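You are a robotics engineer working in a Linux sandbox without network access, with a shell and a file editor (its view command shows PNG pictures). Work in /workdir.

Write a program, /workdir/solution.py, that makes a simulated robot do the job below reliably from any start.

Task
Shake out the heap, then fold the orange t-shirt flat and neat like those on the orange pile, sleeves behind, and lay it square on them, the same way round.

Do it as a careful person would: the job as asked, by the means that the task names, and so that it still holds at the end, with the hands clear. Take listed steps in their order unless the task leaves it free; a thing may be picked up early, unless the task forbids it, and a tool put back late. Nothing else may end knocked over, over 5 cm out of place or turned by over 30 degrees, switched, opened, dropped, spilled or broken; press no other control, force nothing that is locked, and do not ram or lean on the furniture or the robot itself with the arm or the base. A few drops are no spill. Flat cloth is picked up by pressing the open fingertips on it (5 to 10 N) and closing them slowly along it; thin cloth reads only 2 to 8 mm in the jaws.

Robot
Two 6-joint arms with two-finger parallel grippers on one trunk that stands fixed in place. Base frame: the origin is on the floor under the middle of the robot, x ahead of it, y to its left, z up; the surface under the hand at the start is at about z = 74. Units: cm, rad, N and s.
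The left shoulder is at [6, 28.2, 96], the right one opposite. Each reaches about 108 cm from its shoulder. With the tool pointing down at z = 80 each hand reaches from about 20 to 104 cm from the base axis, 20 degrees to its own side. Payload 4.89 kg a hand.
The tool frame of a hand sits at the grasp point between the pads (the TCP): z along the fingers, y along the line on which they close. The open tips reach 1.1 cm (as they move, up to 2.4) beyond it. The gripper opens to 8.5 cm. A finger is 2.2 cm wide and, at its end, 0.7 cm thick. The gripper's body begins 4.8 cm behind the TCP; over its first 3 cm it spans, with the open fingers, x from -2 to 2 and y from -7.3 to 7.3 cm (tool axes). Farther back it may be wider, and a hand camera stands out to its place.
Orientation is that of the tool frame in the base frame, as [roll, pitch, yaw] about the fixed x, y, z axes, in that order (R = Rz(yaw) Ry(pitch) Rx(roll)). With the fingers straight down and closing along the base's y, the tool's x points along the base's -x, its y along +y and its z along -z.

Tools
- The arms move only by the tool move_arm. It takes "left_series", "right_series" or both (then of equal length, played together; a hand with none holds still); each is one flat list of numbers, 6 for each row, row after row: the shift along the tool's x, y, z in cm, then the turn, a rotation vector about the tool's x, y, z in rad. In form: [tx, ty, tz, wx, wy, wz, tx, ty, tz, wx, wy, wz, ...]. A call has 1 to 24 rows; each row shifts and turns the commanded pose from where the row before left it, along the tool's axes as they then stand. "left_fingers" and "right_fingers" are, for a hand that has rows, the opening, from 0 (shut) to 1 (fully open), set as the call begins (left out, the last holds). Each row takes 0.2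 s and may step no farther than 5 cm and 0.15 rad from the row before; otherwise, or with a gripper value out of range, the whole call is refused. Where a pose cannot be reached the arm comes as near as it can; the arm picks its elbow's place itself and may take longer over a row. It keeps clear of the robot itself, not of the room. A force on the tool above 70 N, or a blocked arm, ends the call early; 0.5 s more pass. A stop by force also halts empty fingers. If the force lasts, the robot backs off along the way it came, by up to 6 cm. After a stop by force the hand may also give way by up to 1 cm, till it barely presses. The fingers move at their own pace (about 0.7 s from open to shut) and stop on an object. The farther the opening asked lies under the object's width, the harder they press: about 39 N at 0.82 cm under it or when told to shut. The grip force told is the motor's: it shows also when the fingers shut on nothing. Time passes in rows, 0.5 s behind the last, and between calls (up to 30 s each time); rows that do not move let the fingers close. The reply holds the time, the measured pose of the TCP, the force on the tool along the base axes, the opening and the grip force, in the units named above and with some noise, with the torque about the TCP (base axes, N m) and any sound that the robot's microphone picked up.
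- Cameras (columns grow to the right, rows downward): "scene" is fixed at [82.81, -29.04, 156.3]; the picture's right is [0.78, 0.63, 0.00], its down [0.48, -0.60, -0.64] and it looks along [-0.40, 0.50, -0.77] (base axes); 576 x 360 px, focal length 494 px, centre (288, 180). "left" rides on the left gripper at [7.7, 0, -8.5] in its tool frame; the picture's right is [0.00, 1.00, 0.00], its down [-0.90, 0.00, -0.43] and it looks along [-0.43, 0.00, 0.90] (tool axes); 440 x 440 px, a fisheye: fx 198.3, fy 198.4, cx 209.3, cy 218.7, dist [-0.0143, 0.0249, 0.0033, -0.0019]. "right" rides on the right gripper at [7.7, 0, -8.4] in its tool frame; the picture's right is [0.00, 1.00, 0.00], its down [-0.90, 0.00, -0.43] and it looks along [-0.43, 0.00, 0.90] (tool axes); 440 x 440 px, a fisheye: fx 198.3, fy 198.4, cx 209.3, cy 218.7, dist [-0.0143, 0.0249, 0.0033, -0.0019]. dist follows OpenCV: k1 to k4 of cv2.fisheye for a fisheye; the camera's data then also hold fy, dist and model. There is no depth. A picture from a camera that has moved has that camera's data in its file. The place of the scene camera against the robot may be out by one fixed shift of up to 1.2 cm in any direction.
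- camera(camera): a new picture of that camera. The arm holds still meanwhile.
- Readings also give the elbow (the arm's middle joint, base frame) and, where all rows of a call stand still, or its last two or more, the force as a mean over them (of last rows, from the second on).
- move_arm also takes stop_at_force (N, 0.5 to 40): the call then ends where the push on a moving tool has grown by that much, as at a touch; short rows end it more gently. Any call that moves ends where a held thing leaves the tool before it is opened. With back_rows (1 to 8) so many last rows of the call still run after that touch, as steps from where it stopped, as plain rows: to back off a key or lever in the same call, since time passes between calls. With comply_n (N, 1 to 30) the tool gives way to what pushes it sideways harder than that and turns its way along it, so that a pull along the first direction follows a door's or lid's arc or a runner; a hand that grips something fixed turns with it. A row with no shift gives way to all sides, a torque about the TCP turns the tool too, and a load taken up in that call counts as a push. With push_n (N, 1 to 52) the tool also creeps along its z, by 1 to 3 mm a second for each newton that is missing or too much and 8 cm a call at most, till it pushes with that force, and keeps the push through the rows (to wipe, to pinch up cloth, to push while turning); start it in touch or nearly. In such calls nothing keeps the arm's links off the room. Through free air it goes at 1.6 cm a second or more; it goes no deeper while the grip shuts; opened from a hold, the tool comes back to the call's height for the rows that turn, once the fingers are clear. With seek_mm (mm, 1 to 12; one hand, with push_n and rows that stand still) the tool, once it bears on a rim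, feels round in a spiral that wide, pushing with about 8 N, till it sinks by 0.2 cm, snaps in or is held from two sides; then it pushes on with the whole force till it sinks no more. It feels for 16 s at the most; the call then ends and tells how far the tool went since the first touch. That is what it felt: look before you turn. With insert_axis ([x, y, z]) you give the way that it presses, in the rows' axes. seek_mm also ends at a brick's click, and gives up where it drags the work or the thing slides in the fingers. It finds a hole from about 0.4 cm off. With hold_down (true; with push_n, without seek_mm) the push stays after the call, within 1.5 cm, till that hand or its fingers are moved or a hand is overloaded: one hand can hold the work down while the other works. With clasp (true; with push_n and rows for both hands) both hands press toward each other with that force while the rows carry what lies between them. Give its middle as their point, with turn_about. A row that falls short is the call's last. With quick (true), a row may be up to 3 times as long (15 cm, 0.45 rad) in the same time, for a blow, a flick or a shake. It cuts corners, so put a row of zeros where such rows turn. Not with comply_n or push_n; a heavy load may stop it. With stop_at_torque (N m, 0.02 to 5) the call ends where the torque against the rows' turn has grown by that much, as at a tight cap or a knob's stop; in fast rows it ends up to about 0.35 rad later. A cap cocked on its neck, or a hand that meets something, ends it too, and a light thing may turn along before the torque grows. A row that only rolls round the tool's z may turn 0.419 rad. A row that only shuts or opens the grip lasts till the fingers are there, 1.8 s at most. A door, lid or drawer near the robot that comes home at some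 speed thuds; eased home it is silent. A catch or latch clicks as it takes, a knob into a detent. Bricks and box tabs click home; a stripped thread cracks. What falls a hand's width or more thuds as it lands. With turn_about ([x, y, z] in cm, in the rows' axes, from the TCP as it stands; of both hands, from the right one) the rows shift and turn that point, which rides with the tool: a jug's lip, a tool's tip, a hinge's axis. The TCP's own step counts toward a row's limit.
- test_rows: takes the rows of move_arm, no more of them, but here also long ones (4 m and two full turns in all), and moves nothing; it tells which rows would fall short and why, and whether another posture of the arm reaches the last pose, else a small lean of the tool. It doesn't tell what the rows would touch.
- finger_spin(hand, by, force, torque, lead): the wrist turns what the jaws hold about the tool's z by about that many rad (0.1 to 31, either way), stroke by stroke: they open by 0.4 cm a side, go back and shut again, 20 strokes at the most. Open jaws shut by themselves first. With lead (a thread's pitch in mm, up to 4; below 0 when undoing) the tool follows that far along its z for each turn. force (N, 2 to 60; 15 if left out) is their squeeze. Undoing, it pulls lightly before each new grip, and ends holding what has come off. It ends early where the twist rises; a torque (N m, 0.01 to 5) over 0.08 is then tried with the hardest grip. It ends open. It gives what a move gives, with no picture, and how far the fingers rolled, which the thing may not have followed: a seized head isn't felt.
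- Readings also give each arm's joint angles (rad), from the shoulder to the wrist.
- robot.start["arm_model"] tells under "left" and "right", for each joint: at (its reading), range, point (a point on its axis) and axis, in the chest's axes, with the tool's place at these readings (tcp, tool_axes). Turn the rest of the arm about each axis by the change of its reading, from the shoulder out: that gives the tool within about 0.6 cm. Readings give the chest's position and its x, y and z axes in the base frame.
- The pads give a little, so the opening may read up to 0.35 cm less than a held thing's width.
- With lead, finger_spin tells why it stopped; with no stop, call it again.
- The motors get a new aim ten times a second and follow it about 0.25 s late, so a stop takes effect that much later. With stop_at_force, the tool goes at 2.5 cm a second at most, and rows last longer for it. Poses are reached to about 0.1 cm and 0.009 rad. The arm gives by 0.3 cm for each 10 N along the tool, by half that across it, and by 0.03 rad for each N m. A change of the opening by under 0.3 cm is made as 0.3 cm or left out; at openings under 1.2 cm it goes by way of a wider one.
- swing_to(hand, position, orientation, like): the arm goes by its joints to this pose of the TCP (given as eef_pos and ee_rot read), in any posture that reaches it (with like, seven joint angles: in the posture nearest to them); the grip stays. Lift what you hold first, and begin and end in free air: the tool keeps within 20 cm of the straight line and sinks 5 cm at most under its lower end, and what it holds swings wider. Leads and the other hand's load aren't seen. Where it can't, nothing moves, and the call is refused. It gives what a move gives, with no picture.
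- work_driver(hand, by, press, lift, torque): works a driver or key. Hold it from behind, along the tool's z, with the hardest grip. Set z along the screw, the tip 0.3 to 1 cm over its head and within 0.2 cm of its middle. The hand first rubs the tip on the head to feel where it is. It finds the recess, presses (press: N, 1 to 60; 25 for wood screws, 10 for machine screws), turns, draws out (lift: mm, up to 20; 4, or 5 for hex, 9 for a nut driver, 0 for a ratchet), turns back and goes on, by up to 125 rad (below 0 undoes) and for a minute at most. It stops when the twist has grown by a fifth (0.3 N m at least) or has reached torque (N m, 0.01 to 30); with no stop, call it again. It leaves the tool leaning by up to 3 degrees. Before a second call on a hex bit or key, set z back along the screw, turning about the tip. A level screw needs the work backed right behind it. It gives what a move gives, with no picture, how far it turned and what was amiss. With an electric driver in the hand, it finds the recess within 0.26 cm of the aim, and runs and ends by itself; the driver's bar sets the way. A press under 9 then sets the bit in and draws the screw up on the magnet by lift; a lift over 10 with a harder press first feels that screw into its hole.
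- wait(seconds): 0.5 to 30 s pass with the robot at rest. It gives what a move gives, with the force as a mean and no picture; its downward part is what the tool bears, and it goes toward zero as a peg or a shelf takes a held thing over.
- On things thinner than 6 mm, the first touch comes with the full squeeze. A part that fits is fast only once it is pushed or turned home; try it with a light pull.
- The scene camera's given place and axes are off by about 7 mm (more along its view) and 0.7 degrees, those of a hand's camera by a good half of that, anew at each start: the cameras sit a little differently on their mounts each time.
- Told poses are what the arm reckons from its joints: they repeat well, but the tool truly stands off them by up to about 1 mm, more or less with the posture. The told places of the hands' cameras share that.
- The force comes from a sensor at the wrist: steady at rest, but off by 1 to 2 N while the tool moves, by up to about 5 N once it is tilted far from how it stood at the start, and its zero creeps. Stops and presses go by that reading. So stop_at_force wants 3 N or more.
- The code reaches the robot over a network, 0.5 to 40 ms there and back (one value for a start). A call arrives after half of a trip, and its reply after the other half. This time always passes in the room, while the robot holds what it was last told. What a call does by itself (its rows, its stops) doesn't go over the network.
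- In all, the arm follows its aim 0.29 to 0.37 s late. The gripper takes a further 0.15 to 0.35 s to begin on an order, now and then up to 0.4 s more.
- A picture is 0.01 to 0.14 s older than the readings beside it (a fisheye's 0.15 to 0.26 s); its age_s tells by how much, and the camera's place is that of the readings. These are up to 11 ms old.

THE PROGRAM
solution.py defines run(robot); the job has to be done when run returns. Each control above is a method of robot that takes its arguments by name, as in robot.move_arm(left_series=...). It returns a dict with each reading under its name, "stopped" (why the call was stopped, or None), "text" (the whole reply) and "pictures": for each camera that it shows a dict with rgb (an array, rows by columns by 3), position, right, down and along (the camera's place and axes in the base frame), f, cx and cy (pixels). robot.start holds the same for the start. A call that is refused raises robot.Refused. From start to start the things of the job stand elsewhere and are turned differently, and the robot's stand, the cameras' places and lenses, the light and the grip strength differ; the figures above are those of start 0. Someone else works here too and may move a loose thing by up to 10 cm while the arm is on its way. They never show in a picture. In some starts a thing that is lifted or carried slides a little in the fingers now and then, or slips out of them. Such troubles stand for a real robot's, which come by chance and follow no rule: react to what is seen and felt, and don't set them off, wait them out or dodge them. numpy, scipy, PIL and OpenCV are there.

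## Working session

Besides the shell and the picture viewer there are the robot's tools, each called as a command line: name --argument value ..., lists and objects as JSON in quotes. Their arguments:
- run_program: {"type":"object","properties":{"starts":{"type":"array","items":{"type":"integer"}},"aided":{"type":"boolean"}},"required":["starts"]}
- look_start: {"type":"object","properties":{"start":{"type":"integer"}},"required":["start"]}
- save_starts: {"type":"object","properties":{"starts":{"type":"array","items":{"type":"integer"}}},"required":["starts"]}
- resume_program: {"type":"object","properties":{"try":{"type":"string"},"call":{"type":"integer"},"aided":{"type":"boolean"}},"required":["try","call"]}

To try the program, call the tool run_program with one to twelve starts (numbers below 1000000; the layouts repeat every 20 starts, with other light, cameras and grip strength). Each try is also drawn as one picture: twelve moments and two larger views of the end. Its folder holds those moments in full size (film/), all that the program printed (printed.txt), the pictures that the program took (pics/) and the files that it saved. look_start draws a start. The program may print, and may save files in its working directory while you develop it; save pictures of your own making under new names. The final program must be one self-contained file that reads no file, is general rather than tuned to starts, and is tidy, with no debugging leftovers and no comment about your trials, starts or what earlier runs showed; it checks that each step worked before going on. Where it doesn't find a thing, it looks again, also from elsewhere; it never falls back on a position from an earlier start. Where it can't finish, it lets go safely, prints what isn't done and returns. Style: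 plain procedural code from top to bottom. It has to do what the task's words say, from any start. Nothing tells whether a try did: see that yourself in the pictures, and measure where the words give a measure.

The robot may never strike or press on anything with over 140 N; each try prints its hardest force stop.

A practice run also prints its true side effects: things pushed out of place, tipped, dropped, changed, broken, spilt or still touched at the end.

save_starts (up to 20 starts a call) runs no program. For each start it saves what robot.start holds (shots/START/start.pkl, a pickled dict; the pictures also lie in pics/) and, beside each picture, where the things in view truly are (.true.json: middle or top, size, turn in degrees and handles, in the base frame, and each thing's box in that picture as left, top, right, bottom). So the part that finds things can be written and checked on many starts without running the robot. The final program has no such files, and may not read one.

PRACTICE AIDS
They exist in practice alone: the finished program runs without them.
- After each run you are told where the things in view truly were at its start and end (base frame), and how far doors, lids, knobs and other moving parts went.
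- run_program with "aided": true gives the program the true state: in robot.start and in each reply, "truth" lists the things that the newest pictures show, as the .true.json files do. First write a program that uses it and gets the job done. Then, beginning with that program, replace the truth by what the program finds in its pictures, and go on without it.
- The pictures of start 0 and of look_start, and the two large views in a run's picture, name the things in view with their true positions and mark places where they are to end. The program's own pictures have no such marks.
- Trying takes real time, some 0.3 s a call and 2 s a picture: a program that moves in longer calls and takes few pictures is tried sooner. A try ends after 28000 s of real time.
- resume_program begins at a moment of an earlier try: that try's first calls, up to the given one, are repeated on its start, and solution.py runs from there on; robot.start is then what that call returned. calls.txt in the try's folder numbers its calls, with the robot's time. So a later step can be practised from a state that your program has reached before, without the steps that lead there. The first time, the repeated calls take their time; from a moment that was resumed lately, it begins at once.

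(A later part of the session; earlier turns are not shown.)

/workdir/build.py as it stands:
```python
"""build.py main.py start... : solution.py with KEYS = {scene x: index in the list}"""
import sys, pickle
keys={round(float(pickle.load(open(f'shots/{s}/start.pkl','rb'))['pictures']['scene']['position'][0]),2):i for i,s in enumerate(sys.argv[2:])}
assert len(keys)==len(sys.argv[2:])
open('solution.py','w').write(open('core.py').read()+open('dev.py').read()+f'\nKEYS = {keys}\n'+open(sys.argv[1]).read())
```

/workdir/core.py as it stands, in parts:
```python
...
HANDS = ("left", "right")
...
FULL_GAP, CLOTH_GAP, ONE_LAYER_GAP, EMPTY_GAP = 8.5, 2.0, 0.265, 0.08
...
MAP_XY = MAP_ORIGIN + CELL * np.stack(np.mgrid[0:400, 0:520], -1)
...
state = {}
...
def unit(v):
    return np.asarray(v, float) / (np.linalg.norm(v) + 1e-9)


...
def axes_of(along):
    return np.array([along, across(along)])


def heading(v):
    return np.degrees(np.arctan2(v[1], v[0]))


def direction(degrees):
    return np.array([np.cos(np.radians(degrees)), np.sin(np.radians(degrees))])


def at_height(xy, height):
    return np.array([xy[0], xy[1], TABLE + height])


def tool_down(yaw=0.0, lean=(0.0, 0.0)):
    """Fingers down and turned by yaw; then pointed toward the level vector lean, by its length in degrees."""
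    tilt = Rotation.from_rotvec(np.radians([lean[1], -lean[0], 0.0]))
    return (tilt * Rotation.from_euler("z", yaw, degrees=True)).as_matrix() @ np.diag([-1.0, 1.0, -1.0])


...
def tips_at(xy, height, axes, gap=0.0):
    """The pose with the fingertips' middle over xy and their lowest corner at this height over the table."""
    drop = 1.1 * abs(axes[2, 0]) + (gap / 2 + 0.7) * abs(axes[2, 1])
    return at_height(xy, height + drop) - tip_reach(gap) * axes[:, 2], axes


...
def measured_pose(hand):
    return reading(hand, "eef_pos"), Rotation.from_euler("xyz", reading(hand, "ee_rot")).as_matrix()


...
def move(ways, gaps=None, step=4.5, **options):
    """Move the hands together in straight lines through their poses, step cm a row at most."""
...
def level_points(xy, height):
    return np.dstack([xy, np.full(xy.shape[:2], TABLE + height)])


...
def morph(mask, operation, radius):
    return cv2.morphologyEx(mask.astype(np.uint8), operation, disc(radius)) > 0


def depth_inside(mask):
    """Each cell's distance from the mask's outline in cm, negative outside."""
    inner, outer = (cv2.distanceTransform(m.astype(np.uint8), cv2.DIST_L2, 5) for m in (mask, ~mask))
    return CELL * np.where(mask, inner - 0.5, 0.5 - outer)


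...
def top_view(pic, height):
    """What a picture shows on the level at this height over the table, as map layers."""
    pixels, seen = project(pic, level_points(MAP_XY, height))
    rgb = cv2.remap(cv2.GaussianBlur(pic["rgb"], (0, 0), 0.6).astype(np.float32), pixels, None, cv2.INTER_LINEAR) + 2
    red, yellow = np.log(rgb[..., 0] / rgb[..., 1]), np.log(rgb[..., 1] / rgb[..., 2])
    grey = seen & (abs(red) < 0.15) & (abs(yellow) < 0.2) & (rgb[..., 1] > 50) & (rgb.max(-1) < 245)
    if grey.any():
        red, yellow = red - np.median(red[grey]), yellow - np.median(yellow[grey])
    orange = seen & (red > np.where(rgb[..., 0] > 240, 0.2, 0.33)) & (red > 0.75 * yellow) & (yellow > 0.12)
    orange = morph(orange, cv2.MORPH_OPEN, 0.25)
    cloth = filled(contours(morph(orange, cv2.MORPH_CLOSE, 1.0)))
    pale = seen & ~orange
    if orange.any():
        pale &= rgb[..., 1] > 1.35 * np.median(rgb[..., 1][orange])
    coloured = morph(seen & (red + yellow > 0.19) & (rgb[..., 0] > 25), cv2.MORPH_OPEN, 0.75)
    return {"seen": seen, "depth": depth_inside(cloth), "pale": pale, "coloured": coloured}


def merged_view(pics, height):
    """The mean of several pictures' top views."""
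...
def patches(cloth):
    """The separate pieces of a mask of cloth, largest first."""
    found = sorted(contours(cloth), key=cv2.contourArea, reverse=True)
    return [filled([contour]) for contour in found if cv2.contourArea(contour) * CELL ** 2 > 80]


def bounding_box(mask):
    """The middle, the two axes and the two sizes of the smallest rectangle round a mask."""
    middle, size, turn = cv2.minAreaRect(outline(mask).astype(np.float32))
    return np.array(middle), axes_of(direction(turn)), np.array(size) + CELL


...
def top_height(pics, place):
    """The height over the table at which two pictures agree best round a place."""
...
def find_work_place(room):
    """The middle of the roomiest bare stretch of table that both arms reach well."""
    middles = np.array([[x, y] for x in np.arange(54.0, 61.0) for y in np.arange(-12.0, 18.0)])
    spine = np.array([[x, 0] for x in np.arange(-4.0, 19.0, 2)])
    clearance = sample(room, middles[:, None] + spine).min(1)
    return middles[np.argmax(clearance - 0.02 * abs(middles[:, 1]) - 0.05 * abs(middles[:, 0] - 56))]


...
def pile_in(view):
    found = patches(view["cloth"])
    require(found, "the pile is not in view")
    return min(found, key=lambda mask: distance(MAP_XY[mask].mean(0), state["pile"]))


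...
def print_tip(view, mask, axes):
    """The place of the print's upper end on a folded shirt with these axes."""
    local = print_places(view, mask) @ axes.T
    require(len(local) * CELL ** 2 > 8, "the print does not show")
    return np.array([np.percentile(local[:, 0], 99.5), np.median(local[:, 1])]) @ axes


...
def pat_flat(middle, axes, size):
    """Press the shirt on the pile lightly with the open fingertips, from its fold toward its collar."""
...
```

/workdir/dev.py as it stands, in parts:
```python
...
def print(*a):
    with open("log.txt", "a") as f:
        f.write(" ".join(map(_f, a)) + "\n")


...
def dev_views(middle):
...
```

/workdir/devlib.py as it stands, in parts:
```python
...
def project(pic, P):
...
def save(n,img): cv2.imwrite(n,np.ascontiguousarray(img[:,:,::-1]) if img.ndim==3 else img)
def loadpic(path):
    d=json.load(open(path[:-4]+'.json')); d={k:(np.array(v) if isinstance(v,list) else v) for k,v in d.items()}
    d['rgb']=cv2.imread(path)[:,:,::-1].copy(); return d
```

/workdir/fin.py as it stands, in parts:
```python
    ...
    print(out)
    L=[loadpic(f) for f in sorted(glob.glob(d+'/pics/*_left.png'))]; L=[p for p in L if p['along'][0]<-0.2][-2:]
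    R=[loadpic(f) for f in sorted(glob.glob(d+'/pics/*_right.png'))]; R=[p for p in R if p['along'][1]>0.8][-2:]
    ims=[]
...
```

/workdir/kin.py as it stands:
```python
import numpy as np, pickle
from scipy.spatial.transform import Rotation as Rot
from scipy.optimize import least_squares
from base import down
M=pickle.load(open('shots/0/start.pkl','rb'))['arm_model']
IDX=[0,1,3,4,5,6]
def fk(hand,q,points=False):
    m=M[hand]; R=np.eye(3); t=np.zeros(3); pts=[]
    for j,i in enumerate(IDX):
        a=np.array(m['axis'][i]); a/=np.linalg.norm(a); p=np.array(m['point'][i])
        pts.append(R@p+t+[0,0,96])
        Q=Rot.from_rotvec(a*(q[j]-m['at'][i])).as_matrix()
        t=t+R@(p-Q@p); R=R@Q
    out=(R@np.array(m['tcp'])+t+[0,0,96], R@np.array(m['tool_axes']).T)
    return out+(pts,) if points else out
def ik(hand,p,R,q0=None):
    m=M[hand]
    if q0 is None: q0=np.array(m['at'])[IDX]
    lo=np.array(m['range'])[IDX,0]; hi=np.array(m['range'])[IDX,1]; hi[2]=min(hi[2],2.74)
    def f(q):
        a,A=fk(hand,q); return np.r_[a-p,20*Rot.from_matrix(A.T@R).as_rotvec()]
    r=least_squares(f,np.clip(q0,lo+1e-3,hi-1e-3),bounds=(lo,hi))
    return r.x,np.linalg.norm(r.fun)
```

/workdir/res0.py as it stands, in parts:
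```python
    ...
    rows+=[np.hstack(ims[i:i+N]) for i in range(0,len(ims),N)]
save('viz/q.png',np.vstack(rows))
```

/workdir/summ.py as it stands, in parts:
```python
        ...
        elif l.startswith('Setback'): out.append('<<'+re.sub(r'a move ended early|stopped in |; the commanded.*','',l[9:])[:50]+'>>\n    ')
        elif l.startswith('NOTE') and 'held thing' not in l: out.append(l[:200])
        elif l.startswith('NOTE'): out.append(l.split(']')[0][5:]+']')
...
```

```bash
cd /workdir; python3 summ.py runs/028_start* | cut -c1-900; python3 fin.py runs/028_start*; grep -h "take_packet t=" runs/028_start*/log.txt | cut -c1-100
```

```text
028_start20 GRIP_DEPTH:4.4 PAT_FORCE:5 c H+ H+ 0.10 n(0.67,0.30|0.15) 0.07 n(1.54,9.66|0.20) S1  s 23.79 [31.41 31.64] S2 [44.35 20.59] 0.19 PK 21.63 10.27 ON 7.60 [1.25 1.00] [-11.50 -9.75] [13.75 9.75] The shirt lies folded on the pile.
028_start24 GRIP_DEPTH:3.6 PAT_FORCE:5 c H- c H+ 0.14 n(-0.47,-0.42|0.19) 0.24 n(1.33,9.91|0.18) S1  s!! 21.00 [30.63 31.46] <<the second side does not lie spread out.>>
     c NOTE (fetch, outer) (stopped in row 4 (right hand): the force on the tool changed by as much as was asked; the commanded pose now lies on the row's line, as far along as the tool got) draw_in fetch c c c c c c H- c NOTE (fetch, outer) (stopped in row 4 (right hand): the force on the tool changed by as much as was asked; the commanded pose now lies on the row's line, as far along as the tool got) draw_in fetch c c <<the shirt would not lie flat in time.>>
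     Not done: the shirt is not shaken out, folded or laid on the pile.
028_start25 GRIP_DEPTH:4.4 PAT_FORCE:5 c c H- c c H- c c H- c NOTE (fetch, outer) (stopped in row 4 (left hand): the force on the tool changed by as much as was asked; the commanded pose now lies on the row's line, as far along as the tool got) draw_in fetch c c H- c H+ 0.13 n(-1.30,0.56|0.19) 0.16 n(0.31,9.65|0.15) S1  s 23.88 [32.56 33.16] S2 [18.29 43.17] 0.14 PK 21.68 8.97 NOTE (pat_flat, outer) (stopped in row 2 (left hand): the force on the tool changed by as much as was asked; the commanded pose now lies on the row's line, as far along as the tool got) NOTE (pat_flat, outer) (stopped in row 2 (left hand): the force on the tool changed by as much as was asked; the commanded pose now lies on the row's line, as far along as the tool got) NOTE (pat_flat, outer) (stopped in row 2 (left hand): the force on the tool changed by as much as was asked; the commanded pose now lies on the row'
028_start27 GRIP_DEPTH:3.6 PAT_FORCE:10 c H- c c c c c c NOTE (fetch, outer) (stopped in row 4 (left hand): the force on the tool changed by as much as was asked; the commanded pose now lies on the row's line, as far along as the tool got) draw_in fetch c c H+ H+ 0.10 n(-0.54,-1.29|0.27) 0.11 n(0.40,9.00|0.19) S1  s 22.74 [30.39 32.89] S2 [18.43 43.26] 0.11 PK 21.08 8.85 NOTE (pat_flat, outer) (stopped in row 2 (left hand): the force on the tool changed by as much as was asked; the commanded pose now lies on the row's line, as far along as the tool got) ON 6.60 [-1.46 0.65] [-13.09 -10.18] [9.82 9.29] The shirt lies folded on the pile.
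028_start29 GRIP_DEPTH:4.4 PAT_FORCE:10 c H+ H+ 0.14 n(0.31,-0.69|0.13) 0.04 n(0.52,9.43|0.27) S1  s 22.14 [29.73 32.11] S2 [43.75 19.25] 0.17 PK 21.26 9.57 ON!! 7.00 [-1.21 1.83] [-13.40 -10.27] [10.08 9.95] <<the shirt stands out over the pile>>
     The shirt lies folded on the pile.
028_start30 GRIP_DEPTH:3.6 PAT_FORCE:5 c H- c H+ 0.10 n(0.16,-0.69|0.15) 0.05 n(0.76,9.07|0.20) S1  s 23.10 [30.64 33.12] S2 [43.00 18.75] 0.15 PK 21.71 9.31 NOTE (pat_flat, outer) (stopped in row 2 (left hand): the force on the tool changed by as much as was asked; the commanded pose now lies on the row's line, as far along as the tool got) NOTE (pat_flat, outer) (stopped in row 2 (left hand): the force on the tool changed by as much as was asked; the commanded pose now lies on the row's line, as far along as the tool got) ON 7.40 [1.62 0.91] [-11.73 -9.51] [12.13 10.12] The shirt lies folded on the pile.
028_start32 GRIP_DEPTH:4.4 PAT_FORCE:5 c H+ H+ 0.09 n(0.29,-1.59|0.14) 0.11 n(1.12,10.06|0.25) S1  s 22.69 [31.07 31.61] S2 [44.06 20.64] 0.15 PK 21.52 9.95 NOTE (pat_flat, outer) (stopped in row 2 (left hand): the force on the tool changed by as much as was asked; the commanded pose now lies on the row's line, as far along as the tool got) ON!! 7.80 [3.71 1.03] <<the shirt does not lie square on the pile>>
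     The shirt lies folded on the pile.
028_start33 GRIP_DEPTH:3.6 PAT_FORCE:10 c H- c H+ 0.08 n(-0.67,-0.66|0.08) 0.11 n(0.73,9.67|0.29) S1  s 24.31 [31.30 33.36] S2 [43.50 19.25] 0.17 PK 21.10 9.49 ON 6.80 [-0.25 0.01] [-12.37 -10.98] [10.78 8.99] The shirt lies folded on the pile.
028_start34 GRIP_DEPTH:3.6 PAT_FORCE:10 c H+ H+ 0.12 n(-1.43,-1.43|0.11) c H+ 0.14 n(-1.33,-0.73|0.22) 0.09 n(-0.11,9.35|0.16) S1  s 22.29 [30.00 32.18] S2 [42.50 19.50] 0.18 PK 21.57 9.69 NOTE (pat_flat, outer) (stopped in row 2 (left hand): the force on the tool changed by as much as was asked; the commanded pose now lies on the row's line, as far along as the tool got) ON!! 6.60 [0.70 2.36] <<the shirt does not lie square on the pile>>
     The shirt lies folded on the pile.
028_start35 GRIP_DEPTH:4.4 PAT_FORCE:10 c H- c c c H+ c H+ 0.15 n(-1.37,-0.90|0.22) 0.15 n(1.06,9.61|0.18) S1  s 22.60 [30.95 33.50] S2 [19.07 43.86] NOTE (travel, pinch) (right hand out of reach, approached as far as the arm can: row 5 (row 5: the arm would meet the other arm; short by 1.9 cm and 0.017 rad)) << (out of reach).>>
     NOTE (free_hands, run) (right hand out of reach, approached as far as the arm can: row 2 (row 2: the arm would meet the other arm; short by 0.6 cm and 0.0 rad)) NOTE (free_hands, run) (right hand out of reach, approached as far as the arm can: row 2 (row 2: the arm would meet the other arm; short by 2.1 cm and 0.0 rad)) Not done: the shirt is not folded or laid on the pile.
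028_start37 GRIP_DEPTH:3.6 PAT_FORCE:5 c H- c H+ 0.11 n(-0.61,-0.90|0.10) 0.14 n(0.91,9.01|0.18) S1  s 23.77 [31.23 32.92] S2 [17.70 43.28] 0.13 PK 20.96 8.73 NOTE (pat_flat, outer) (stopped in row 2 (left hand): the force on the tool changed by as much as was asked; the commanded pose now lies on the row's line, as far along as the tool got) NOTE (pat_flat, outer) (stopped in row 2 (left hand): the force on the tool changed by as much as was asked; the commanded pose now lies on the row's line, as far along as the tool got) NOTE (pat_flat, outer) (stopped in row 2 (left hand): the force on the tool changed by as much as was asked; the commanded pose now lies on the row's line, as far along as the tool got) ON!! 6.60 [-3.28 -0.26] <<the shirt does not lie square on the pile>>
     The shirt lies folded on the pile.
028_start38 GRIP_DEPTH:4.4 PAT_FORCE:10 c H- c H+ 0.10 n(-0.15,-1.57|0.12) 0.14 n(0.32,9.79|0.18) S1  s 22.43 [29.40 32.99] S2 [20.32 43.77] 0.22 PK 22.22 9.83 NOTE (pat_flat, outer) (stopped in row 2 (left hand): the force on the tool changed by as much as was asked; the commanded pose now lies on the row's line, as far along as the tool got) NOTE (pat_flat, outer) (stopped in row 2 (left hand): the force on the tool changed by as much as was asked; the commanded pose now lies on the row's line, as far along as the tool got) NOTE (pat_flat, outer) (stopped in row 2 (left hand): the force on the tool changed by as much as was asked; the commanded pose now lies on the row's line, as far along as the tool got) ON 6.60 [0.42 1.31] [-12.79 -10.08] [11.18 10.31] The shirt lies folded on the pile.
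start20  strip 3.3 pk 5.2 meas [-0.4  0. ] | top 4.0 u 0.8 1.1 v 0.2 -0.3 neck 10.5 0.2
start25  strip 3.6 pk 5.2 meas [-0.3 -0.1] | top 3.7 u -0.2 -0.8 v 1.5 0.1 neck 9.1 -1.5
start27  strip 3.0 pk 5.3 meas [-0.6 -0.2] | top 3.4 u -1.4 -4.2 v 0.4 -1.5 neck 7.7 -1.0
start29  strip 3.6 pk 5.1 meas [-0.8 -0. ] | top 3.3 u -1.0 -2.1 v 0.7 -0.1 neck 7.9 0.5
start30  strip 3.5 pk 5.3 meas [-0.5  0.4] | top 4.2 u 1.2 -0.7 v 0.9 -0.1 neck 7.9 -1.5
start32  strip 3.7 pk 5.1 meas [-0.1 -0. ] | top 4.8 u 3.1 -0.1 v 0.5 -0.0 neck 11.7 -1.0
start33  strip 3.6 pk 5.4 meas [-0.3 -0.4] | top 3.8 u 0.1 -1.2 v -0.1 -1.2 neck 9.4 -2.3
start34  strip 3.8 pk 5.2 meas [0.4 0.7] | top 3.9 u -0.3 0.0 v 2.1 1.5 neck 9.6 -0.1
start37  strip 3.1 pk 6.0 meas [0.7 0.1] | top 3.5 u -1.4 -2.3 v 0.5 -1.1 neck 7.9 -1.3
start38  strip 4.4 pk 5.7 meas [ 0.1 -0. ] | top 3.5 u -0.1 -0.2 v 0.2 0.1 neck 10.1 -0.6
  take_packet t=154.2 call 90 l [49.21, -4.01, 104.33] F[0.4, 0.2, -0.9] gap 0.55 r [50.14, -33.92, 
  take_packet t=398.8 call 227 l [49.41, -8.84, 104.21] F[-0.1, 0.1, -1.4] gap 0.80 r [49.95, -39.0,
  take_packet t=373.5 call 210 l [48.86, -4.1, 104.12] F[-0.1, 0.2, -0.7] gap 0.81 r [50.08, -32.97,
  take_packet t=147.5 call 88 l [48.68, -2.98, 104.14] F[0.2, -0.4, -1.3] gap 0.85 r [50.32, -31.95,
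  take_packet t=161.0 call 104 l [48.32, -2.07, 104.1] F[-0.2, 0.0, -0.3] gap 0.82 r [50.09, -32.99,
  take_packet t=142.6 call 85 l [49.23, 0.95, 104.05] F[-0.3, 0.3, -1.0] gap 0.39 r [49.89, -29.03, 
  take_packet t=174.3 call 105 l [48.99, -4.17, 104.02] F[0.3, 0.2, -1.2] gap 0.80 r [49.93, -34.01,
  take_packet t=201.5 call 113 l [49.62, -12.04, 103.96] F[0.1, -0.3, -1.7] gap 0.69 r [50.09, -42.0
  take_packet t=183.4 call 103 l [48.01, -2.51, 104.06] F[0.2, -0.3, -0.9] gap 0.90 r [50.15, -32.86
  take_packet t=177.6 call 104 l [48.97, 2.08, 104.22] F[0.0, 0.2, -1.5] gap 0.76 r [50.17, -28.93, 
```

View /workdir/viz/z.png

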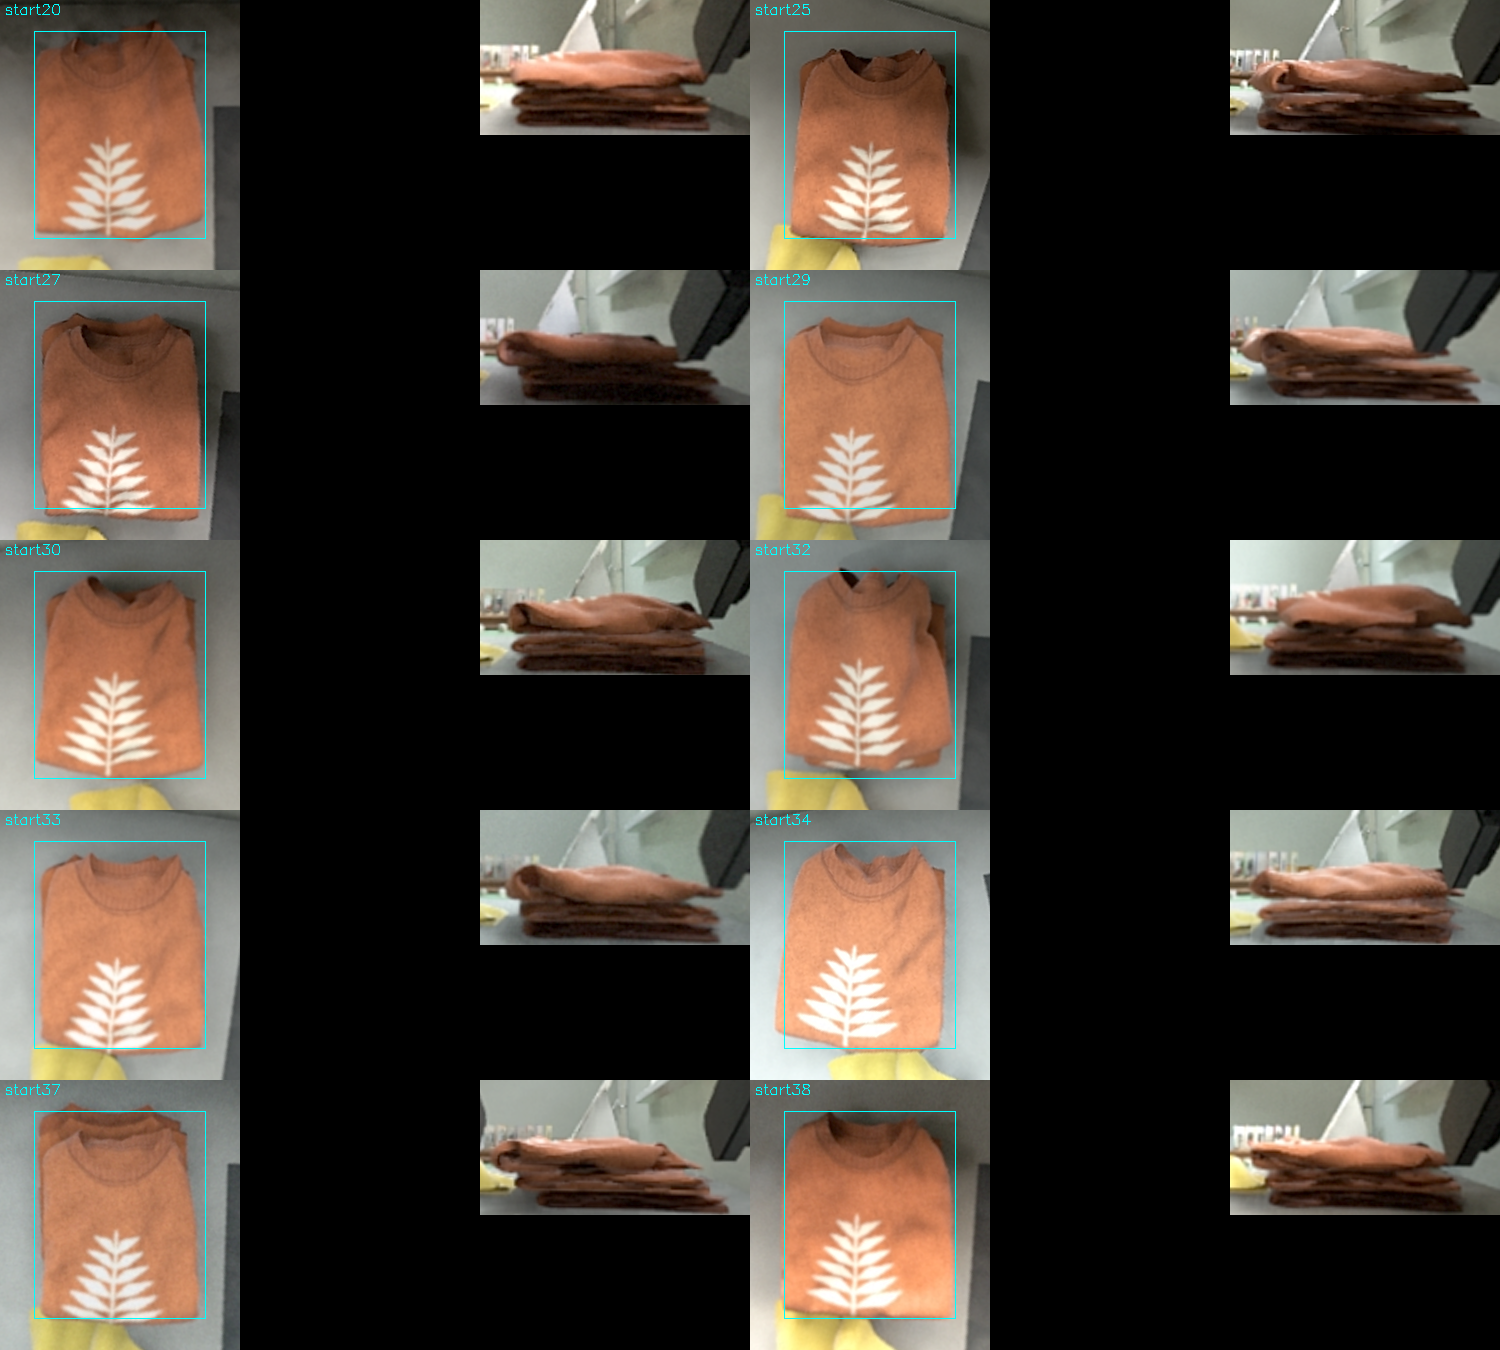

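```bash
cd /workdir && sed -i "s/elif l.startswith('NOTE') and 'held thing' not in l: out.append(l\[:200\])/elif l.startswith('NOTE') and 'as was asked' in l: out.append('.')\n        elif l.startswith('NOTE') and 'held thing' not in l: out.append(l[:200])/" summ.py; grep "^TRUTH" runs/028_start27/log.txt | tail -3 | cut -c1-900; for s in 25 35; do echo $s; grep -E "^(stretch|find_work)" runs/028_start$s/log.txt | tr '\n' ' '; done; echo; grep -E "^PILE" runs/028_start*/log.txt; for s in 20 25 27 29 30 32 33 34 37 38; do grep -A1 "take_packet t=" runs/028_start$s/log.txt | tail -1 | sed 's/.*neck/neck/'; grep "lay_on_pile t=" -A1 runs/028_start$s/log.txt | tail -1 | sed 's/.*neck/   lay neck/';  grep "pat_flat t=" -A1 runs/028_start$s/log.txt | tail -1 | sed 's/.*neck/   pat neck/'; done | paste - - -; tail -22 runs/028_start35/log.txt | cut -c1-200
```

```text
TRUTH {'name': 'orange t-shirt', 'centre': [88.0, 43.5, 79.4], 'corners': [[78.2, 51.1, 80.0], [79.5, 34.2, 79.7], [99.5, 36.3, 79.0], [98.0, 52.0, 79.4]], 'top_z': 81.6, 'own_corners': [[97.5, 44.7, 78.9], [97.3, 42.4, 79.1], [87.3, 47.2, 79.0], [92.5, 38.1, 79.7]], 'lies_open': 0.26, 'neck': [99.3, 44.0, 78.3]}
TRUTH {'name': 'folded orange t-shirt', 'centre': [91.5, 44.3, 77.1], 'size': [18.9, 22.9, 2.1], 'yaw': -85.0, 'tilt': 0, 'foot_top_z': [76.1, 78.2]}
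TRUTH {'name': 'folded orange t-shirt', 'centre': [92.8, 45.1, 75.0], 'size': [18.9, 22.9, 2.1], 'yaw': -88.0, 'tilt': 0, 'foot_top_z': [73.8, 76.2]}
25
find_work_place -> [54.00 3.00] stretch -> 21.80 stretch -> 16.73 stretch -> 22.60 stretch -> 15.61 stretch -> 17.57 stretch -> 18.16 stretch -> 16.83 stretch -> 18.18 stretch -> 23.21 stretch -> 15.10 stretch -> 18.91 35
find_work_place -> [54.00 17.00] stretch -> 20.65 stretch -> 11.77 stretch -> 13.93 stretch -> 12.74 stretch -> 18.86 stretch -> 24.93 stretch -> 14.90 stretch -> 18.77 
runs/028_start20/log.txt:PILE [85.50 42.75] [1.00 -0.00] [21.75 18.25] 3.80
runs/028_start25/log.txt:PILE [84.40 36.89] [0.96 0.28] [22.98 18.71] 2.60
runs/028_start27/log.txt:PILE [90.90 44.02] [1.00 0.09] [21.80 18.44] 3.20
runs/028_start29/log.txt:PILE [92.51 43.71] [0.99 0.16] [21.66 18.31] 3.40
runs/028_start30/log.txt:PILE [84.35 47.46] [0.99 -0.15] [21.25 18.27] 3.40
runs/028_start32/log.txt:PILE [87.81 48.28] [1.00 0.06] [21.61 18.36] 3.40
runs/028_start33/log.txt:PILE [84.13 46.49] [0.99 0.13] [21.56 18.28] 3.00
runs/028_start34/log.txt:PILE [89.30 37.62] [0.98 -0.21] [21.62 18.17] 3.20
runs/028_start37/log.txt:PILE [84.00 45.41] [1.00 0.05] [21.34 18.26] 3.00
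runs/028_start38/log.txt:PILE [81.99 49.59] [1.00 0.08] [21.61 18.60] 3.00
neck [49.3, -1.8, 84.7] open 0.11 top 106.00	   lay neck [96.5, 42.8, 79.7] open 0.26 top 82.80	   pat neck [96.4, 42.9, 79.1] open 0.27 top 82.20
neck [50.4, -7.2, 84.6] open 0.10 top 106.10	   lay neck [93.5, 39.0, 79.9] open 0.25 top 82.80	   pat neck [93.8, 38.3, 79.6] open 0.26 top 81.90
neck [49.0, -4.6, 86.1] open 0.09 top 106.30	   lay neck [98.9, 43.9, 78.3] open 0.25 top 82.70	   pat neck [99.3, 44.0, 78.3] open 0.26 top 81.60
neck [48.5, -0.1, 86.1] open 0.10 top 106.20	   lay neck [100.7, 45.5, 78.5] open 0.27 top 82.40	   pat neck [101.0, 45.8, 78.3] open 0.27 top 81.50
neck [49.7, 1.8, 85.3] open 0.11 top 105.80	   lay neck [93.0, 44.7, 79.0] open 0.24 top 83.30	   pat neck [92.4, 44.4, 78.3] open 0.25 top 82.40
neck [50.0, 3.6, 83.2] open 0.10 top 104.80	   lay neck [99.6, 48.1, 81.9] open 0.24 top 83.90	   pat neck [99.6, 48.1, 80.7] open 0.25 top 83.00
neck [49.6, -1.9, 85.2] open 0.11 top 106.20	   lay neck [93.8, 45.8, 78.8] open 0.26 top 82.90	   pat neck [94.0, 45.9, 78.3] open 0.27 top 82.00
neck [50.5, -8.6, 84.4] open 0.11 top 105.80	   lay neck [97.6, 34.4, 78.9] open 0.26 top 83.10	   pat neck [98.2, 34.9, 79.1] open 0.27 top 82.10
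neck [49.3, -1.9, 85.2] open 0.10 top 105.70	   lay neck [90.8, 43.9, 78.9] open 0.23 top 82.50	   pat neck [91.2, 44.3, 78.3] open 0.25 top 81.70
neck [50.4, 6.2, 84.5] open 0.11 top 105.40	   lay neck [91.7, 49.5, 78.3] open 0.28 top 82.20	   pat neck [92.0, 49.7, 78.3] open 0.29 top 81.70
  check measure_folded_side True
  measure_folded_side t=214.6 call 130 l [62.59, 29.88, 111.81] F[0.1, 0.7, -0.4] gap 8.52 r [62.52, 4.0, 111.72] F[-0.1, 0.1, 0.2] gap 8.52
       [[47.3, 36.6, 75.3], [60.1, 40.3, 74.2], [71.6, 9.8, 75.1], [53.1, 4.8, 75.8]] neck [49.9, -2.5, 74.4] open 0.72 top 77.10
  check fold_second_side True hem_edge=22.60 tip=[30.95 33.50]
  pinch t=224.2 call 133 l [59.68, 37.98, 76.64] F[-1.5, 0.3, 7.5] gap 0.36 r [70.71, 9.24, 76.87] F[-0.4, 0.7, 5.7] gap 0.36
shirt_in -> ({}, mask737)
  shirt_in t=234.2 call 141 l [57.57, 30.01, 109.76] F[-0.3, 0.8, -0.7] gap 8.52 r [57.6, 4.06, 109.71] F[-0.6, -0.1, 0.2] gap 8.52
       [[46.1, 37.1, 75.1], [49.9, 39.5, 76.4], [46.1, 9.2, 76.6], [53.5, 5.2, 75.7]] neck [50.3, -2.0, 74.4] open 0.51 top 78.10
  check measure_strip True size=[19.07 43.86]
  measure_strip t=234.2 call 141 l [57.57, 30.01, 109.76] F[-0.3, 0.8, -0.7] gap 8.52 r [57.6, 4.06, 109.71] F[-0.6, -0.1, 0.2] gap 8.52
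       [[46.1, 37.1, 75.1], [49.9, 39.5, 76.4], [46.1, 9.2, 76.6], [53.5, 5.2, 75.7]] neck [50.3, -2.0, 74.4] open 0.51 top 78.10
NOTE (travel, pinch) (right hand out of reach, approached as far as the arm can: row 5 (row 5: the arm would meet the other arm; short by 1.9 cm and 0.017 rad))
  note t=236.9 call 142 l [59.63, 37.01, 91.06] F[-0.2, 0.2, 0.0] gap 3.67 r [34.58, 35.21, 92.09] F[0.3, -0.1, 0.4] gap 3.60
       [[46.1, 37.1, 75.1], [49.9, 39.5, 76.4], [46.1, 9.2, 76.6], [53.5, 5.2, 75.7]] neck [50.3, -2.0, 74.4] open 0.51 top 78.10
Setback: a move ended early (out of reach).
NOTE (free_hands, run) (right hand out of reach, approached as far as the arm can: row 2 (row 2: the arm would meet the other arm; short by 0.6 cm and 0.0 rad))
  note t=243.5 call 147 l [59.52, 43.02, 102.06] F[0.4, 0.3, -0.7] gap 4.20 r [34.59, 35.18, 97.44] F[0.4, 0.4, -0.3] gap 4.20
       [[46.1, 37.1, 75.1], [49.9, 39.5, 76.4], [46.1, 9.2, 76.6], [53.5, 5.2, 75.7]] neck [50.3, -2.0, 74.4] open 0.51 top 78.10
NOTE (free_hands, run) (right hand out of reach, approached as far as the arm can: row 2 (row 2: the arm would meet the other arm; short by 2.1 cm and 0.0 rad))
  note t=244.5 call 148 l [59.51, 43.01, 102.08] F[0.0, 0.3, -0.3] gap 4.20 r [34.57, 30.78, 101.15] F[-0.4, 0.2, 1.0] gap 4.20
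       [[46.1, 37.1, 75.1], [49.9, 39.5, 76.4], [46.1, 9.2, 76.6], [53.5, 5.2, 75.7]] neck [50.3, -2.0, 74.4] open 0.51 top 78.10
Not done: the shirt is not folded or laid on the pile.
```

```bash
cd /workdir; grep -h "lay_on_pile t=" runs/028_start29/log.txt | cut -c1-60; grep -h "^find_work" runs/02[4568]_start*/log.txt | sort | uniq -c | tr '\n' ';'; cat > m9.py <<'E'
PATS, PAT_FORCE = (2.5, 9, 15.5), 8
def box(tag):
    T = state["reply"]["truth"]
    s = [t for t in T if t["name"] == "orange t-shirt"][0]; P = [t for t in T if t["name"].startswith("folded") and t["centre"][2] > 76][0]
    A = axes_of(direction(P["yaw"] + 90)); k = (np.array(s["corners"])[:, :2] - P["centre"][:2]) @ A.T
    print(tag, "corners", str(np.round(k, 1).tolist()), "neck", A @ (np.array(s["neck"][:2]) - P["centre"][:2]), "top", s["top_z"], "pile", P["centre"], P["yaw"], "F", state["reply"]["left_wrist_force"])
def run(robot):
    state.update(robot=robot, reply=robot.start, lifts=0, grips=np.zeros((2, 2)))
    state["aim"] = {hand: measured_pose(hand) for hand in HANDS}
    state["work"], state["pile"], state["pile_height"] = np.array([60., 9.]), np.array([92.51, 43.71]), 3.4
    middle, axes, size = state["pile"], axes_of(unit([0.99, 0.16])), np.array([21.66, 18.31])
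    try:
        dev_views(middle); box("before")
        tool = tool_down(heading(axes[0]), 20 * axes[0])
        at = lambda u, h: tips_at(middle + (u - size[0] / 2) * axes[0], h, tool, FULL_GAP)
        move({"left": [at(-6, 16), at(-6, 5.0)]}, {"left": FULL_GAP})
        for u in (-1.5, 0, 1.0):
            move({"left": [at(u, 5.0)]}, step=1.0); box("pushed %.1f" % u)
        move({"left": [at(-3, 5.5), at(-3, 16)]}); box("released")
        tool = tool_down(heading(axes[0]) - 90, 15 * axes[0])
        at = lambda v, h: tips_at(middle - 3 * axes[0] + v * axes[1], h, tool, FULL_GAP)
        move({"left": [at(14, 16), at(14, 5.0)]})
        for v in (10, 8.5):
            move({"left": [at(v, 5.0)]}, step=1.0); box("side %.1f" % v)
        move({"left": [at(12, 5.5), at(12, 16)]}); box("released")
        pat_flat(middle, axes, size); box("patted")
        dev_views(middle)
        print("PILE", middle, axes[0], size, state["pile_height"])
    except Exception:
        print("CRASH", _tb.format_exc()[-900:])
E
python3 build.py m9.py 29
```

```text
  lay_on_pile t=161.1 call 93 l [74.48, 40.78, 92.25] F[0.8,
      1 find_work_place -> [54.00 17.00];      1 find_work_place -> [54.00 3.00];      1 find_work_place -> [55.00 8.00];      2 find_work_place -> [56.00 -1.00];      3 find_work_place -> [56.00 12.00];      2 find_work_place -> [56.00 13.00];      2 find_work_place -> [56.00 3.00];      3 find_work_place -> [56.00 7.00];      5 find_work_place -> [56.00 8.00];      6 find_work_place -> [56.00 9.00];      2 find_work_place -> [57.00 -2.00];      2 find_work_place -> [57.00 13.00];      5 find_work_place -> [57.00 4.00];      3 find_work_place -> [58.00 13.00];      2 find_work_place -> [58.00 14.00];      1 find_work_place -> [58.00 9.00];      1 find_work_place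 -> [59.00 -1.00];      1 find_work_place -> [59.00 0.00];      3 find_work_place -> [59.00 8.00];      1 find_work_place -> [60.00 0.00];      1 find_work_place -> [60.00 10.00];
```

resume_program --try "028_start29" --call 93 --aided true

```text
start 29: the program ran to its end; ended at 216 s after 34 calls; force stops 0; side effects: none; picture: runs/029_start29/film.png
truly, at the start (base frame, cm): orange t-shirt middle [64.8, 1.5, 77.6], its own corners (two of the hem, then the upper outer ends) [[58.8, 1.3, 74.4], [64.5, 1.8, 74.3], [68.2, -7.8, 74.3], [60.5, 8.6, 74.3]], the middle of its top edge [73.2, 0.1, 74.4], 19% lying open; clamp board middle [68.5, -33.5, 76.9], turned -90.0 degrees; blue clamp bar middle [84.7, -33.5, 74.7], turned -90.0 degrees; black knob nut middle [73.0, -52.7, 74.8], turned 90.0 degrees; round blue block middle [65.0, -53.5, 74.8], turned 90.0 degrees; black knob nut middle [79.5, -52.7, 74.8], turned 90.0 degrees; shallow wooden tray middle [99.4, -36.4, 76.2], turned -92.0 degrees
truly, at the end (base frame, cm): orange t-shirt middle [89.9, 43.5, 79.5], its own corners (two of the hem, then the upper outer ends) [[98.6, 45.4, 79.3], [99.3, 40.5, 78.3], [88.6, 44.5, 79.0], [95.5, 39.5, 80.4]], the middle of its top edge [101.1, 45.8, 78.3], 27% lying open; yellow napkin middle [67.4, 45.8, 76.1], its own corners [[63.3, 51.2, 74.0], [59.5, 39.8, 75.0], [65.0, 38.0, 74.1], [79.3, 56.1, 74.1]], 26% lying open; folded orange t-shirt middle [93.3, 43.9, 77.1], turned -80.0 degrees; folded orange t-shirt middle [94.4, 45.1, 75.0], turned -83.0 degrees; corner post middle [50.0, 82.6, 80.8], turned -90.0 degrees; cream bead middle [67.0, 82.0, 74.9], turned 90.0 degrees
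```

```bash
cd /workdir && grep -E "^(before|pushed|released|side|patted|CRASH|NOTE)" runs/029_start29/log.txt | cut -c1-200; cat > t12.py <<'E'
import sys,glob,cv2,numpy as np,core as C
from devlib import *
ims=[]
for d in sys.argv[1:]:
    fs=sorted(glob.glob(d+'/pics/*_left.png')+glob.glob(d+'/pics/*_right.png')); fs=[f for f in fs if not f.split('/')[-1].startswith('000')][:3]
    pics=[loadpic(f) for f in fs]; view=C.merged_view(pics,2.0)
    heap,pile=sorted(C.patches(view['cloth'])[:2],key=C.squareness)
    taken=(view['coloured']&~C.morph(heap,cv2.MORPH_DILATE,3.0))|~view['seen']
    room=-C.depth_inside(taken); w=C.find_work_place(room); print(d,w)
    im=np.zeros(C.MAP_XY.shape[:2]+(3,)); n=np.zeros(C.MAP_XY.shape[:2])+1e-6
    for p in pics:
        px,seen=C.project(p,C.level_points(C.MAP_XY,2.0)); im+=cv2.remap(p['rgb'],px,None,1)*seen[...,None]; n+=seen
    im=(im/n[...,None]).astype(np.uint8).copy()
    cv2.drawContours(im,cv2.findContours(taken.astype(np.uint8),cv2.RETR_LIST,1)[0],-1,(0,255,255),1)
    c=((w-C.MAP_ORIGIN)/C.CELL).astype(int); cv2.circle(im,(int(c[1]),int(c[0])),4,(255,0,255),-1)
    ims.append(im[::-1,::-1])
save('viz/q.png',np.hstack(ims))
E
python3 t12.py runs/028_start25 runs/028_start35 runs/028_start38
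```

```text
before corners [[-11.9, 9.3], [-12.3, -8.8], [9.2, -4.5], [7.1, 9.0]] neck [7.57 0.29] top 82.40 pile (93.30, 43.90, 77.10) -80.00 F (0.20, -0.10, 0.30)
pushed -1.5 corners [[-11.8, 9.3], [-12.2, -8.7], [9.2, -4.5], [7.1, 9.1]] neck [7.57 0.29] top 82.60 pile (93.30, 43.90, 77.10) -80.00 F (-0.30, -0.10, -0.60)
pushed 0.0 corners [[-11.4, 8.9], [-11.8, -8.4], [9.3, -4.5], [7.2, 9.1]] neck [7.58 0.39] top 82.90 pile (93.30, 43.90, 77.10) -80.00 F (-0.50, -0.30, 0.00)
pushed 1.0 corners [[-10.9, 8.8], [-11.5, -8.1], [9.3, -4.5], [7.2, 9.1]] neck [7.68 0.37] top 83.00 pile (93.30, 43.90, 77.10) -80.00 F (-0.60, 0.20, 0.30)
released corners [[-11.7, 9.2], [-11.8, -8.8], [9.3, -4.5], [7.2, 9.1]] neck [7.68 0.37] top 82.70 pile (93.30, 43.90, 77.10) -80.00 F (0.20, 0.00, -0.70)
side 10.0 corners [[-11.7, 9.1], [-11.8, -8.8], [9.2, -4.6], [7.2, 9.0]] neck [7.66 0.27] top 82.70 pile (93.30, 43.90, 77.10) -80.00 F (0.30, 0.50, -0.60)
side 8.5 corners [[-11.3, 8.8], [-11.8, -8.9], [9.2, -4.7], [7.0, 9.1]] neck [7.78 0.35] top 82.80 pile (93.30, 43.90, 77.10) -80.00 F (0.00, 0.80, -0.30)
released corners [[-11.9, 9.0], [-11.8, -8.9], [9.2, -4.6], [7.0, 9.1]] neck [7.78 0.35] top 82.60 pile (93.30, 43.90, 77.10) -80.00 F (-0.30, 0.40, -0.80)
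patted corners [[-12.1, 8.9], [-12.0, -8.9], [9.7, -4.3], [6.9, 9.2]] neck [8.01 0.52] top 81.60 pile (93.30, 43.90, 77.10) -80.00 F (0.10, 0.40, -0.30)
runs/028_start25 [54.  3.]
runs/028_start35 [54. 17.]
runs/028_start38 [56. 13.]
```

View /workdir/viz/q.png

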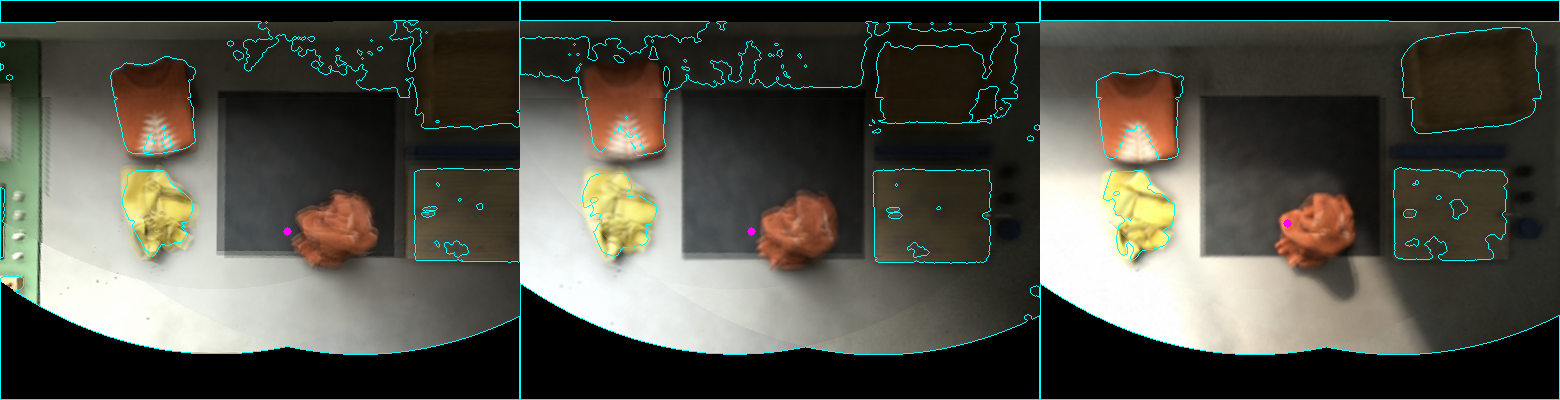

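```bash
cd /workdir; python3 - <<'E'
import numpy as np,core as C
from kin import ik,fk
for c in [(82.7,49.6),(87.9,48.3),(93.3,43.9),(93,50),(89.6,36.8),(84,36.2)]:
    out=[]
    for dx,dy,h,ln,yaw in [(3,24,26,45,90),(3,26,24,50,90),(6,26,24,50,80),(6,22,26,45,75),(8,22,26,45,70)]:
        p=C.at_height((min(c[0]-dx,85),c[1]-dy),h); R=C.tool_down(yaw,ln*C.direction(yaw))
        q,e=ik('right',p,R); out.append('%.1f(j %.2f)'%(e,q[2]))
    print(c,*out)
E
```

```text
(82.7, 49.6) 0.0(j 0.27) 0.0(j 0.56) 0.0(j 0.87) 0.0(j 0.67) 0.0(j 0.81)
(87.9, 48.3) 2.0(j 0.03) 0.3(j 0.03) 0.0(j 0.64) 0.0(j 0.35) 0.0(j 0.59)
(93.3, 43.9) 0.4(j 0.03) 0.0(j 0.40) 0.0(j 0.62) 0.0(j 0.36) 0.0(j 0.45)
(93, 50) 2.7(j 0.03) 1.1(j 0.03) 0.0(j 0.24) 1.7(j 0.03) 1.2(j 0.03)
(89.6, 36.8) 0.0(j 0.51) 0.0(j 0.69) 0.0(j 0.92) 0.0(j 0.79) 0.0(j 0.93)
(84, 36.2) 0.0(j 0.80) 0.0(j 0.93) 0.0(j 1.18) 0.0(j 1.06) 0.0(j 1.18)
```

```bash
cd /workdir && cat > t13.py <<'E'
import sys,glob,json,re,cv2,numpy as np,core as C
from devlib import *
E=[]
for d in sys.argv[1:]:
    s=int(d.split('start')[-1]); log=open(d+'/log.txt').read()
    if 'PILE' not in log or s in (25,35): continue
    T=json.load(open(glob.glob(f'shots/{s%20}/pics/*scene.true.json')[0])); T=T if isinstance(T,list) else T.get('things',T)
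    P=[t for t in T if t['name'].startswith('folded') and t['centre'][2]>76] or [t for t in [eval(l[6:]) for l in log.split('\n') if l.startswith('TRUTH')] if t['name'].startswith('folded') and t['centre'][2]>76]
    c=np.array(P[0]['centre'][:2]); A=C.axes_of(C.direction(P[0]['yaw']+90))
    L=[loadpic(f) for f in sorted(glob.glob(d+'/pics/*_left.png'))]; L=[p for p in L if abs(p['along'][0]-0.69)<0.03 and p['position'][1]>22 and p['position'][2]<115][:2]
    C.state['pile']=c; h0=C.top_height(L,c); row=[]
    for h in (h0,3.4,4.0):
        v=C.merged_view(L,h); m=C.pile_in(v); mid,sides,size=C.bounding_box(m)
        k=np.argmax(size); a=sides[k]*np.sign(sides[k][0])
        row+=[*(A@(mid-c)),C.heading(A@a),size[k],size[1-k],*(A@(C.print_tip(v,m,A)-c))]
    E.append([h0]+row); print('%3d'%s,' '.join('%5.1f'%x for x in E[-1]))
print('   ',' '.join('%5.1f'%x for x in np.mean(E,0))); print('   ',' '.join('%5.2f'%x for x in np.std(E,0)))
E
python3 t13.py runs/026_start* runs/028_start*
```

```text
  0   3.4  -0.5  -0.2   0.0  21.5  18.0  -2.2  -0.1  -0.5  -0.2   0.0  21.5  18.0  -2.2  -0.1  -0.9  -0.2  -0.0  21.2  17.5  -2.4  -0.1
  1   3.6  -1.5  -0.2  -1.0  21.4  18.3  -3.0  -0.1  -1.3  -0.3  -1.2  21.5  18.4  -2.9  -0.1  -1.7  -0.2   0.2  21.2  18.0  -3.1  -0.0
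 11   4.2  -1.4  -0.0  -1.0  21.5  18.0  -2.8   0.2  -1.1  -0.0  -1.0  22.0  18.5  -2.5   0.0  -1.4   0.1  -1.0  21.5  18.2  -2.8   0.1
 14   3.4  -0.2   0.6  -1.3  21.7  18.3  -1.6   0.5  -0.2   0.6  -1.3  21.7  18.3  -1.6   0.5  -0.6   0.5  -1.7  21.3  18.0  -2.1   0.5
 16   3.8  -0.7  -0.1  -0.6  21.6  18.4  -2.2   0.0  -0.5  -0.1   0.9  21.9  18.5  -1.9   0.1  -0.7  -0.1  -0.6  21.6  18.3  -2.2   0.0
 18   3.6  -0.7  -0.1   0.4  21.6  18.1  -2.2   0.1  -0.6  -0.1   0.6  21.8  18.2  -2.2   0.1  -0.8  -0.0  -0.1  21.4  17.9  -2.2   0.1
 19   3.0  -0.5   0.5   1.1  21.5  18.2  -1.9   0.5  -0.6   0.6   0.2  21.0  18.1  -2.1   0.5  -1.0   0.6   0.5  20.8  17.8  -2.3   0.6
  2   2.8   0.8  -0.7   1.0  21.3  18.1  -0.7  -0.6   0.5  -0.6   0.5  20.8  17.9  -1.0  -0.6   0.2  -0.6  -0.6  20.3  17.5  -1.2  -0.6
  3   4.0  -0.8   0.3   0.5  21.4  18.4  -2.3   0.4  -0.4   0.3   1.0  22.0  18.7  -2.0   0.3  -0.8   0.3   0.5  21.4  18.4  -2.3   0.4
  6   3.4  -0.5   0.2  -0.0  21.8  18.2  -2.2   0.2  -0.5   0.2  -0.0  21.8  18.2  -2.2   0.2  -0.7   0.2  -0.0  21.2  17.8  -2.2   0.2
  8   4.0  -0.8  -0.3   0.3  21.7  18.4  -2.3  -0.2  -0.6  -0.2  -1.0  22.0  18.8  -2.1  -0.3  -0.8  -0.3   0.3  21.7  18.4  -2.3  -0.2
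 20   3.8  -0.4   0.1  -0.0  21.8  18.2  -2.2   0.1  -0.2   0.1  -0.0  22.2  18.2  -1.9   0.1  -0.5   0.3  -0.0  21.5  18.0  -2.2   0.1
 27   3.4  -0.8  -0.2  -0.9  21.8  18.3  -2.3  -0.0  -0.8  -0.2  -0.9  21.8  18.3  -2.3  -0.0  -1.3  -0.2   0.7  21.1  18.0  -2.5   0.0
 29   3.6  -1.0  -0.0  -0.5  21.6  18.2  -2.3   0.1  -0.8  -0.0  -0.8  21.7  18.3  -2.1   0.0  -1.3   0.0   0.4  21.3  17.9  -2.4   0.1
 30   3.6  -0.6   0.4  -0.1  21.3  18.1  -2.2   0.5  -0.5   0.4  -0.5  21.3  18.3  -2.1   0.5  -0.8   0.4  -0.5  21.0  17.8  -2.2   0.4
 32   3.4  -0.1  -0.0  -0.4  21.6  18.4  -1.6   0.3  -0.1  -0.0  -0.4  21.6  18.4  -1.6   0.3  -0.4   0.1  -1.0  21.3  18.0  -1.9   0.3
 33   3.0  -0.3  -0.4  -0.3  21.6  18.3  -1.9  -0.3  -0.5  -0.3  -0.1  21.3  18.1  -1.9  -0.3  -0.7  -0.3   0.1  20.8  17.8  -2.2  -0.2
 34   3.2  -0.5   0.7  -0.2  21.6  18.2  -1.8   0.8  -0.5   0.8  -1.0  21.5  18.1  -2.0   0.7  -0.9   0.6  -0.2  20.9  17.8  -2.3   0.7
 37   3.0  -1.4   0.1   0.0  21.3  18.3  -2.9   0.2  -1.5   0.1  -0.4  21.1  18.0  -2.9   0.2  -1.7   0.2  -0.5  20.6  17.7  -3.2   0.2
 38   3.2  -0.8  -0.0   0.4  21.4  18.4  -2.4   0.2  -0.8   0.1  -0.0  21.3  18.2  -2.5   0.3  -1.2   0.1   0.1  20.7  18.0  -2.6   0.3
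      3.5  -0.6   0.0  -0.1  21.5  18.2  -2.1   0.1  -0.6   0.1  -0.3  21.6  18.3  -2.1   0.1  -0.9   0.1  -0.2  21.1  17.9  -2.3   0.1
     0.36  0.49  0.34  0.64  0.15  0.12  0.48  0.32  0.43  0.34  0.69  0.36  0.22  0.41  0.31  0.44  0.32  0.59  0.36  0.25  0.40  0.30
```

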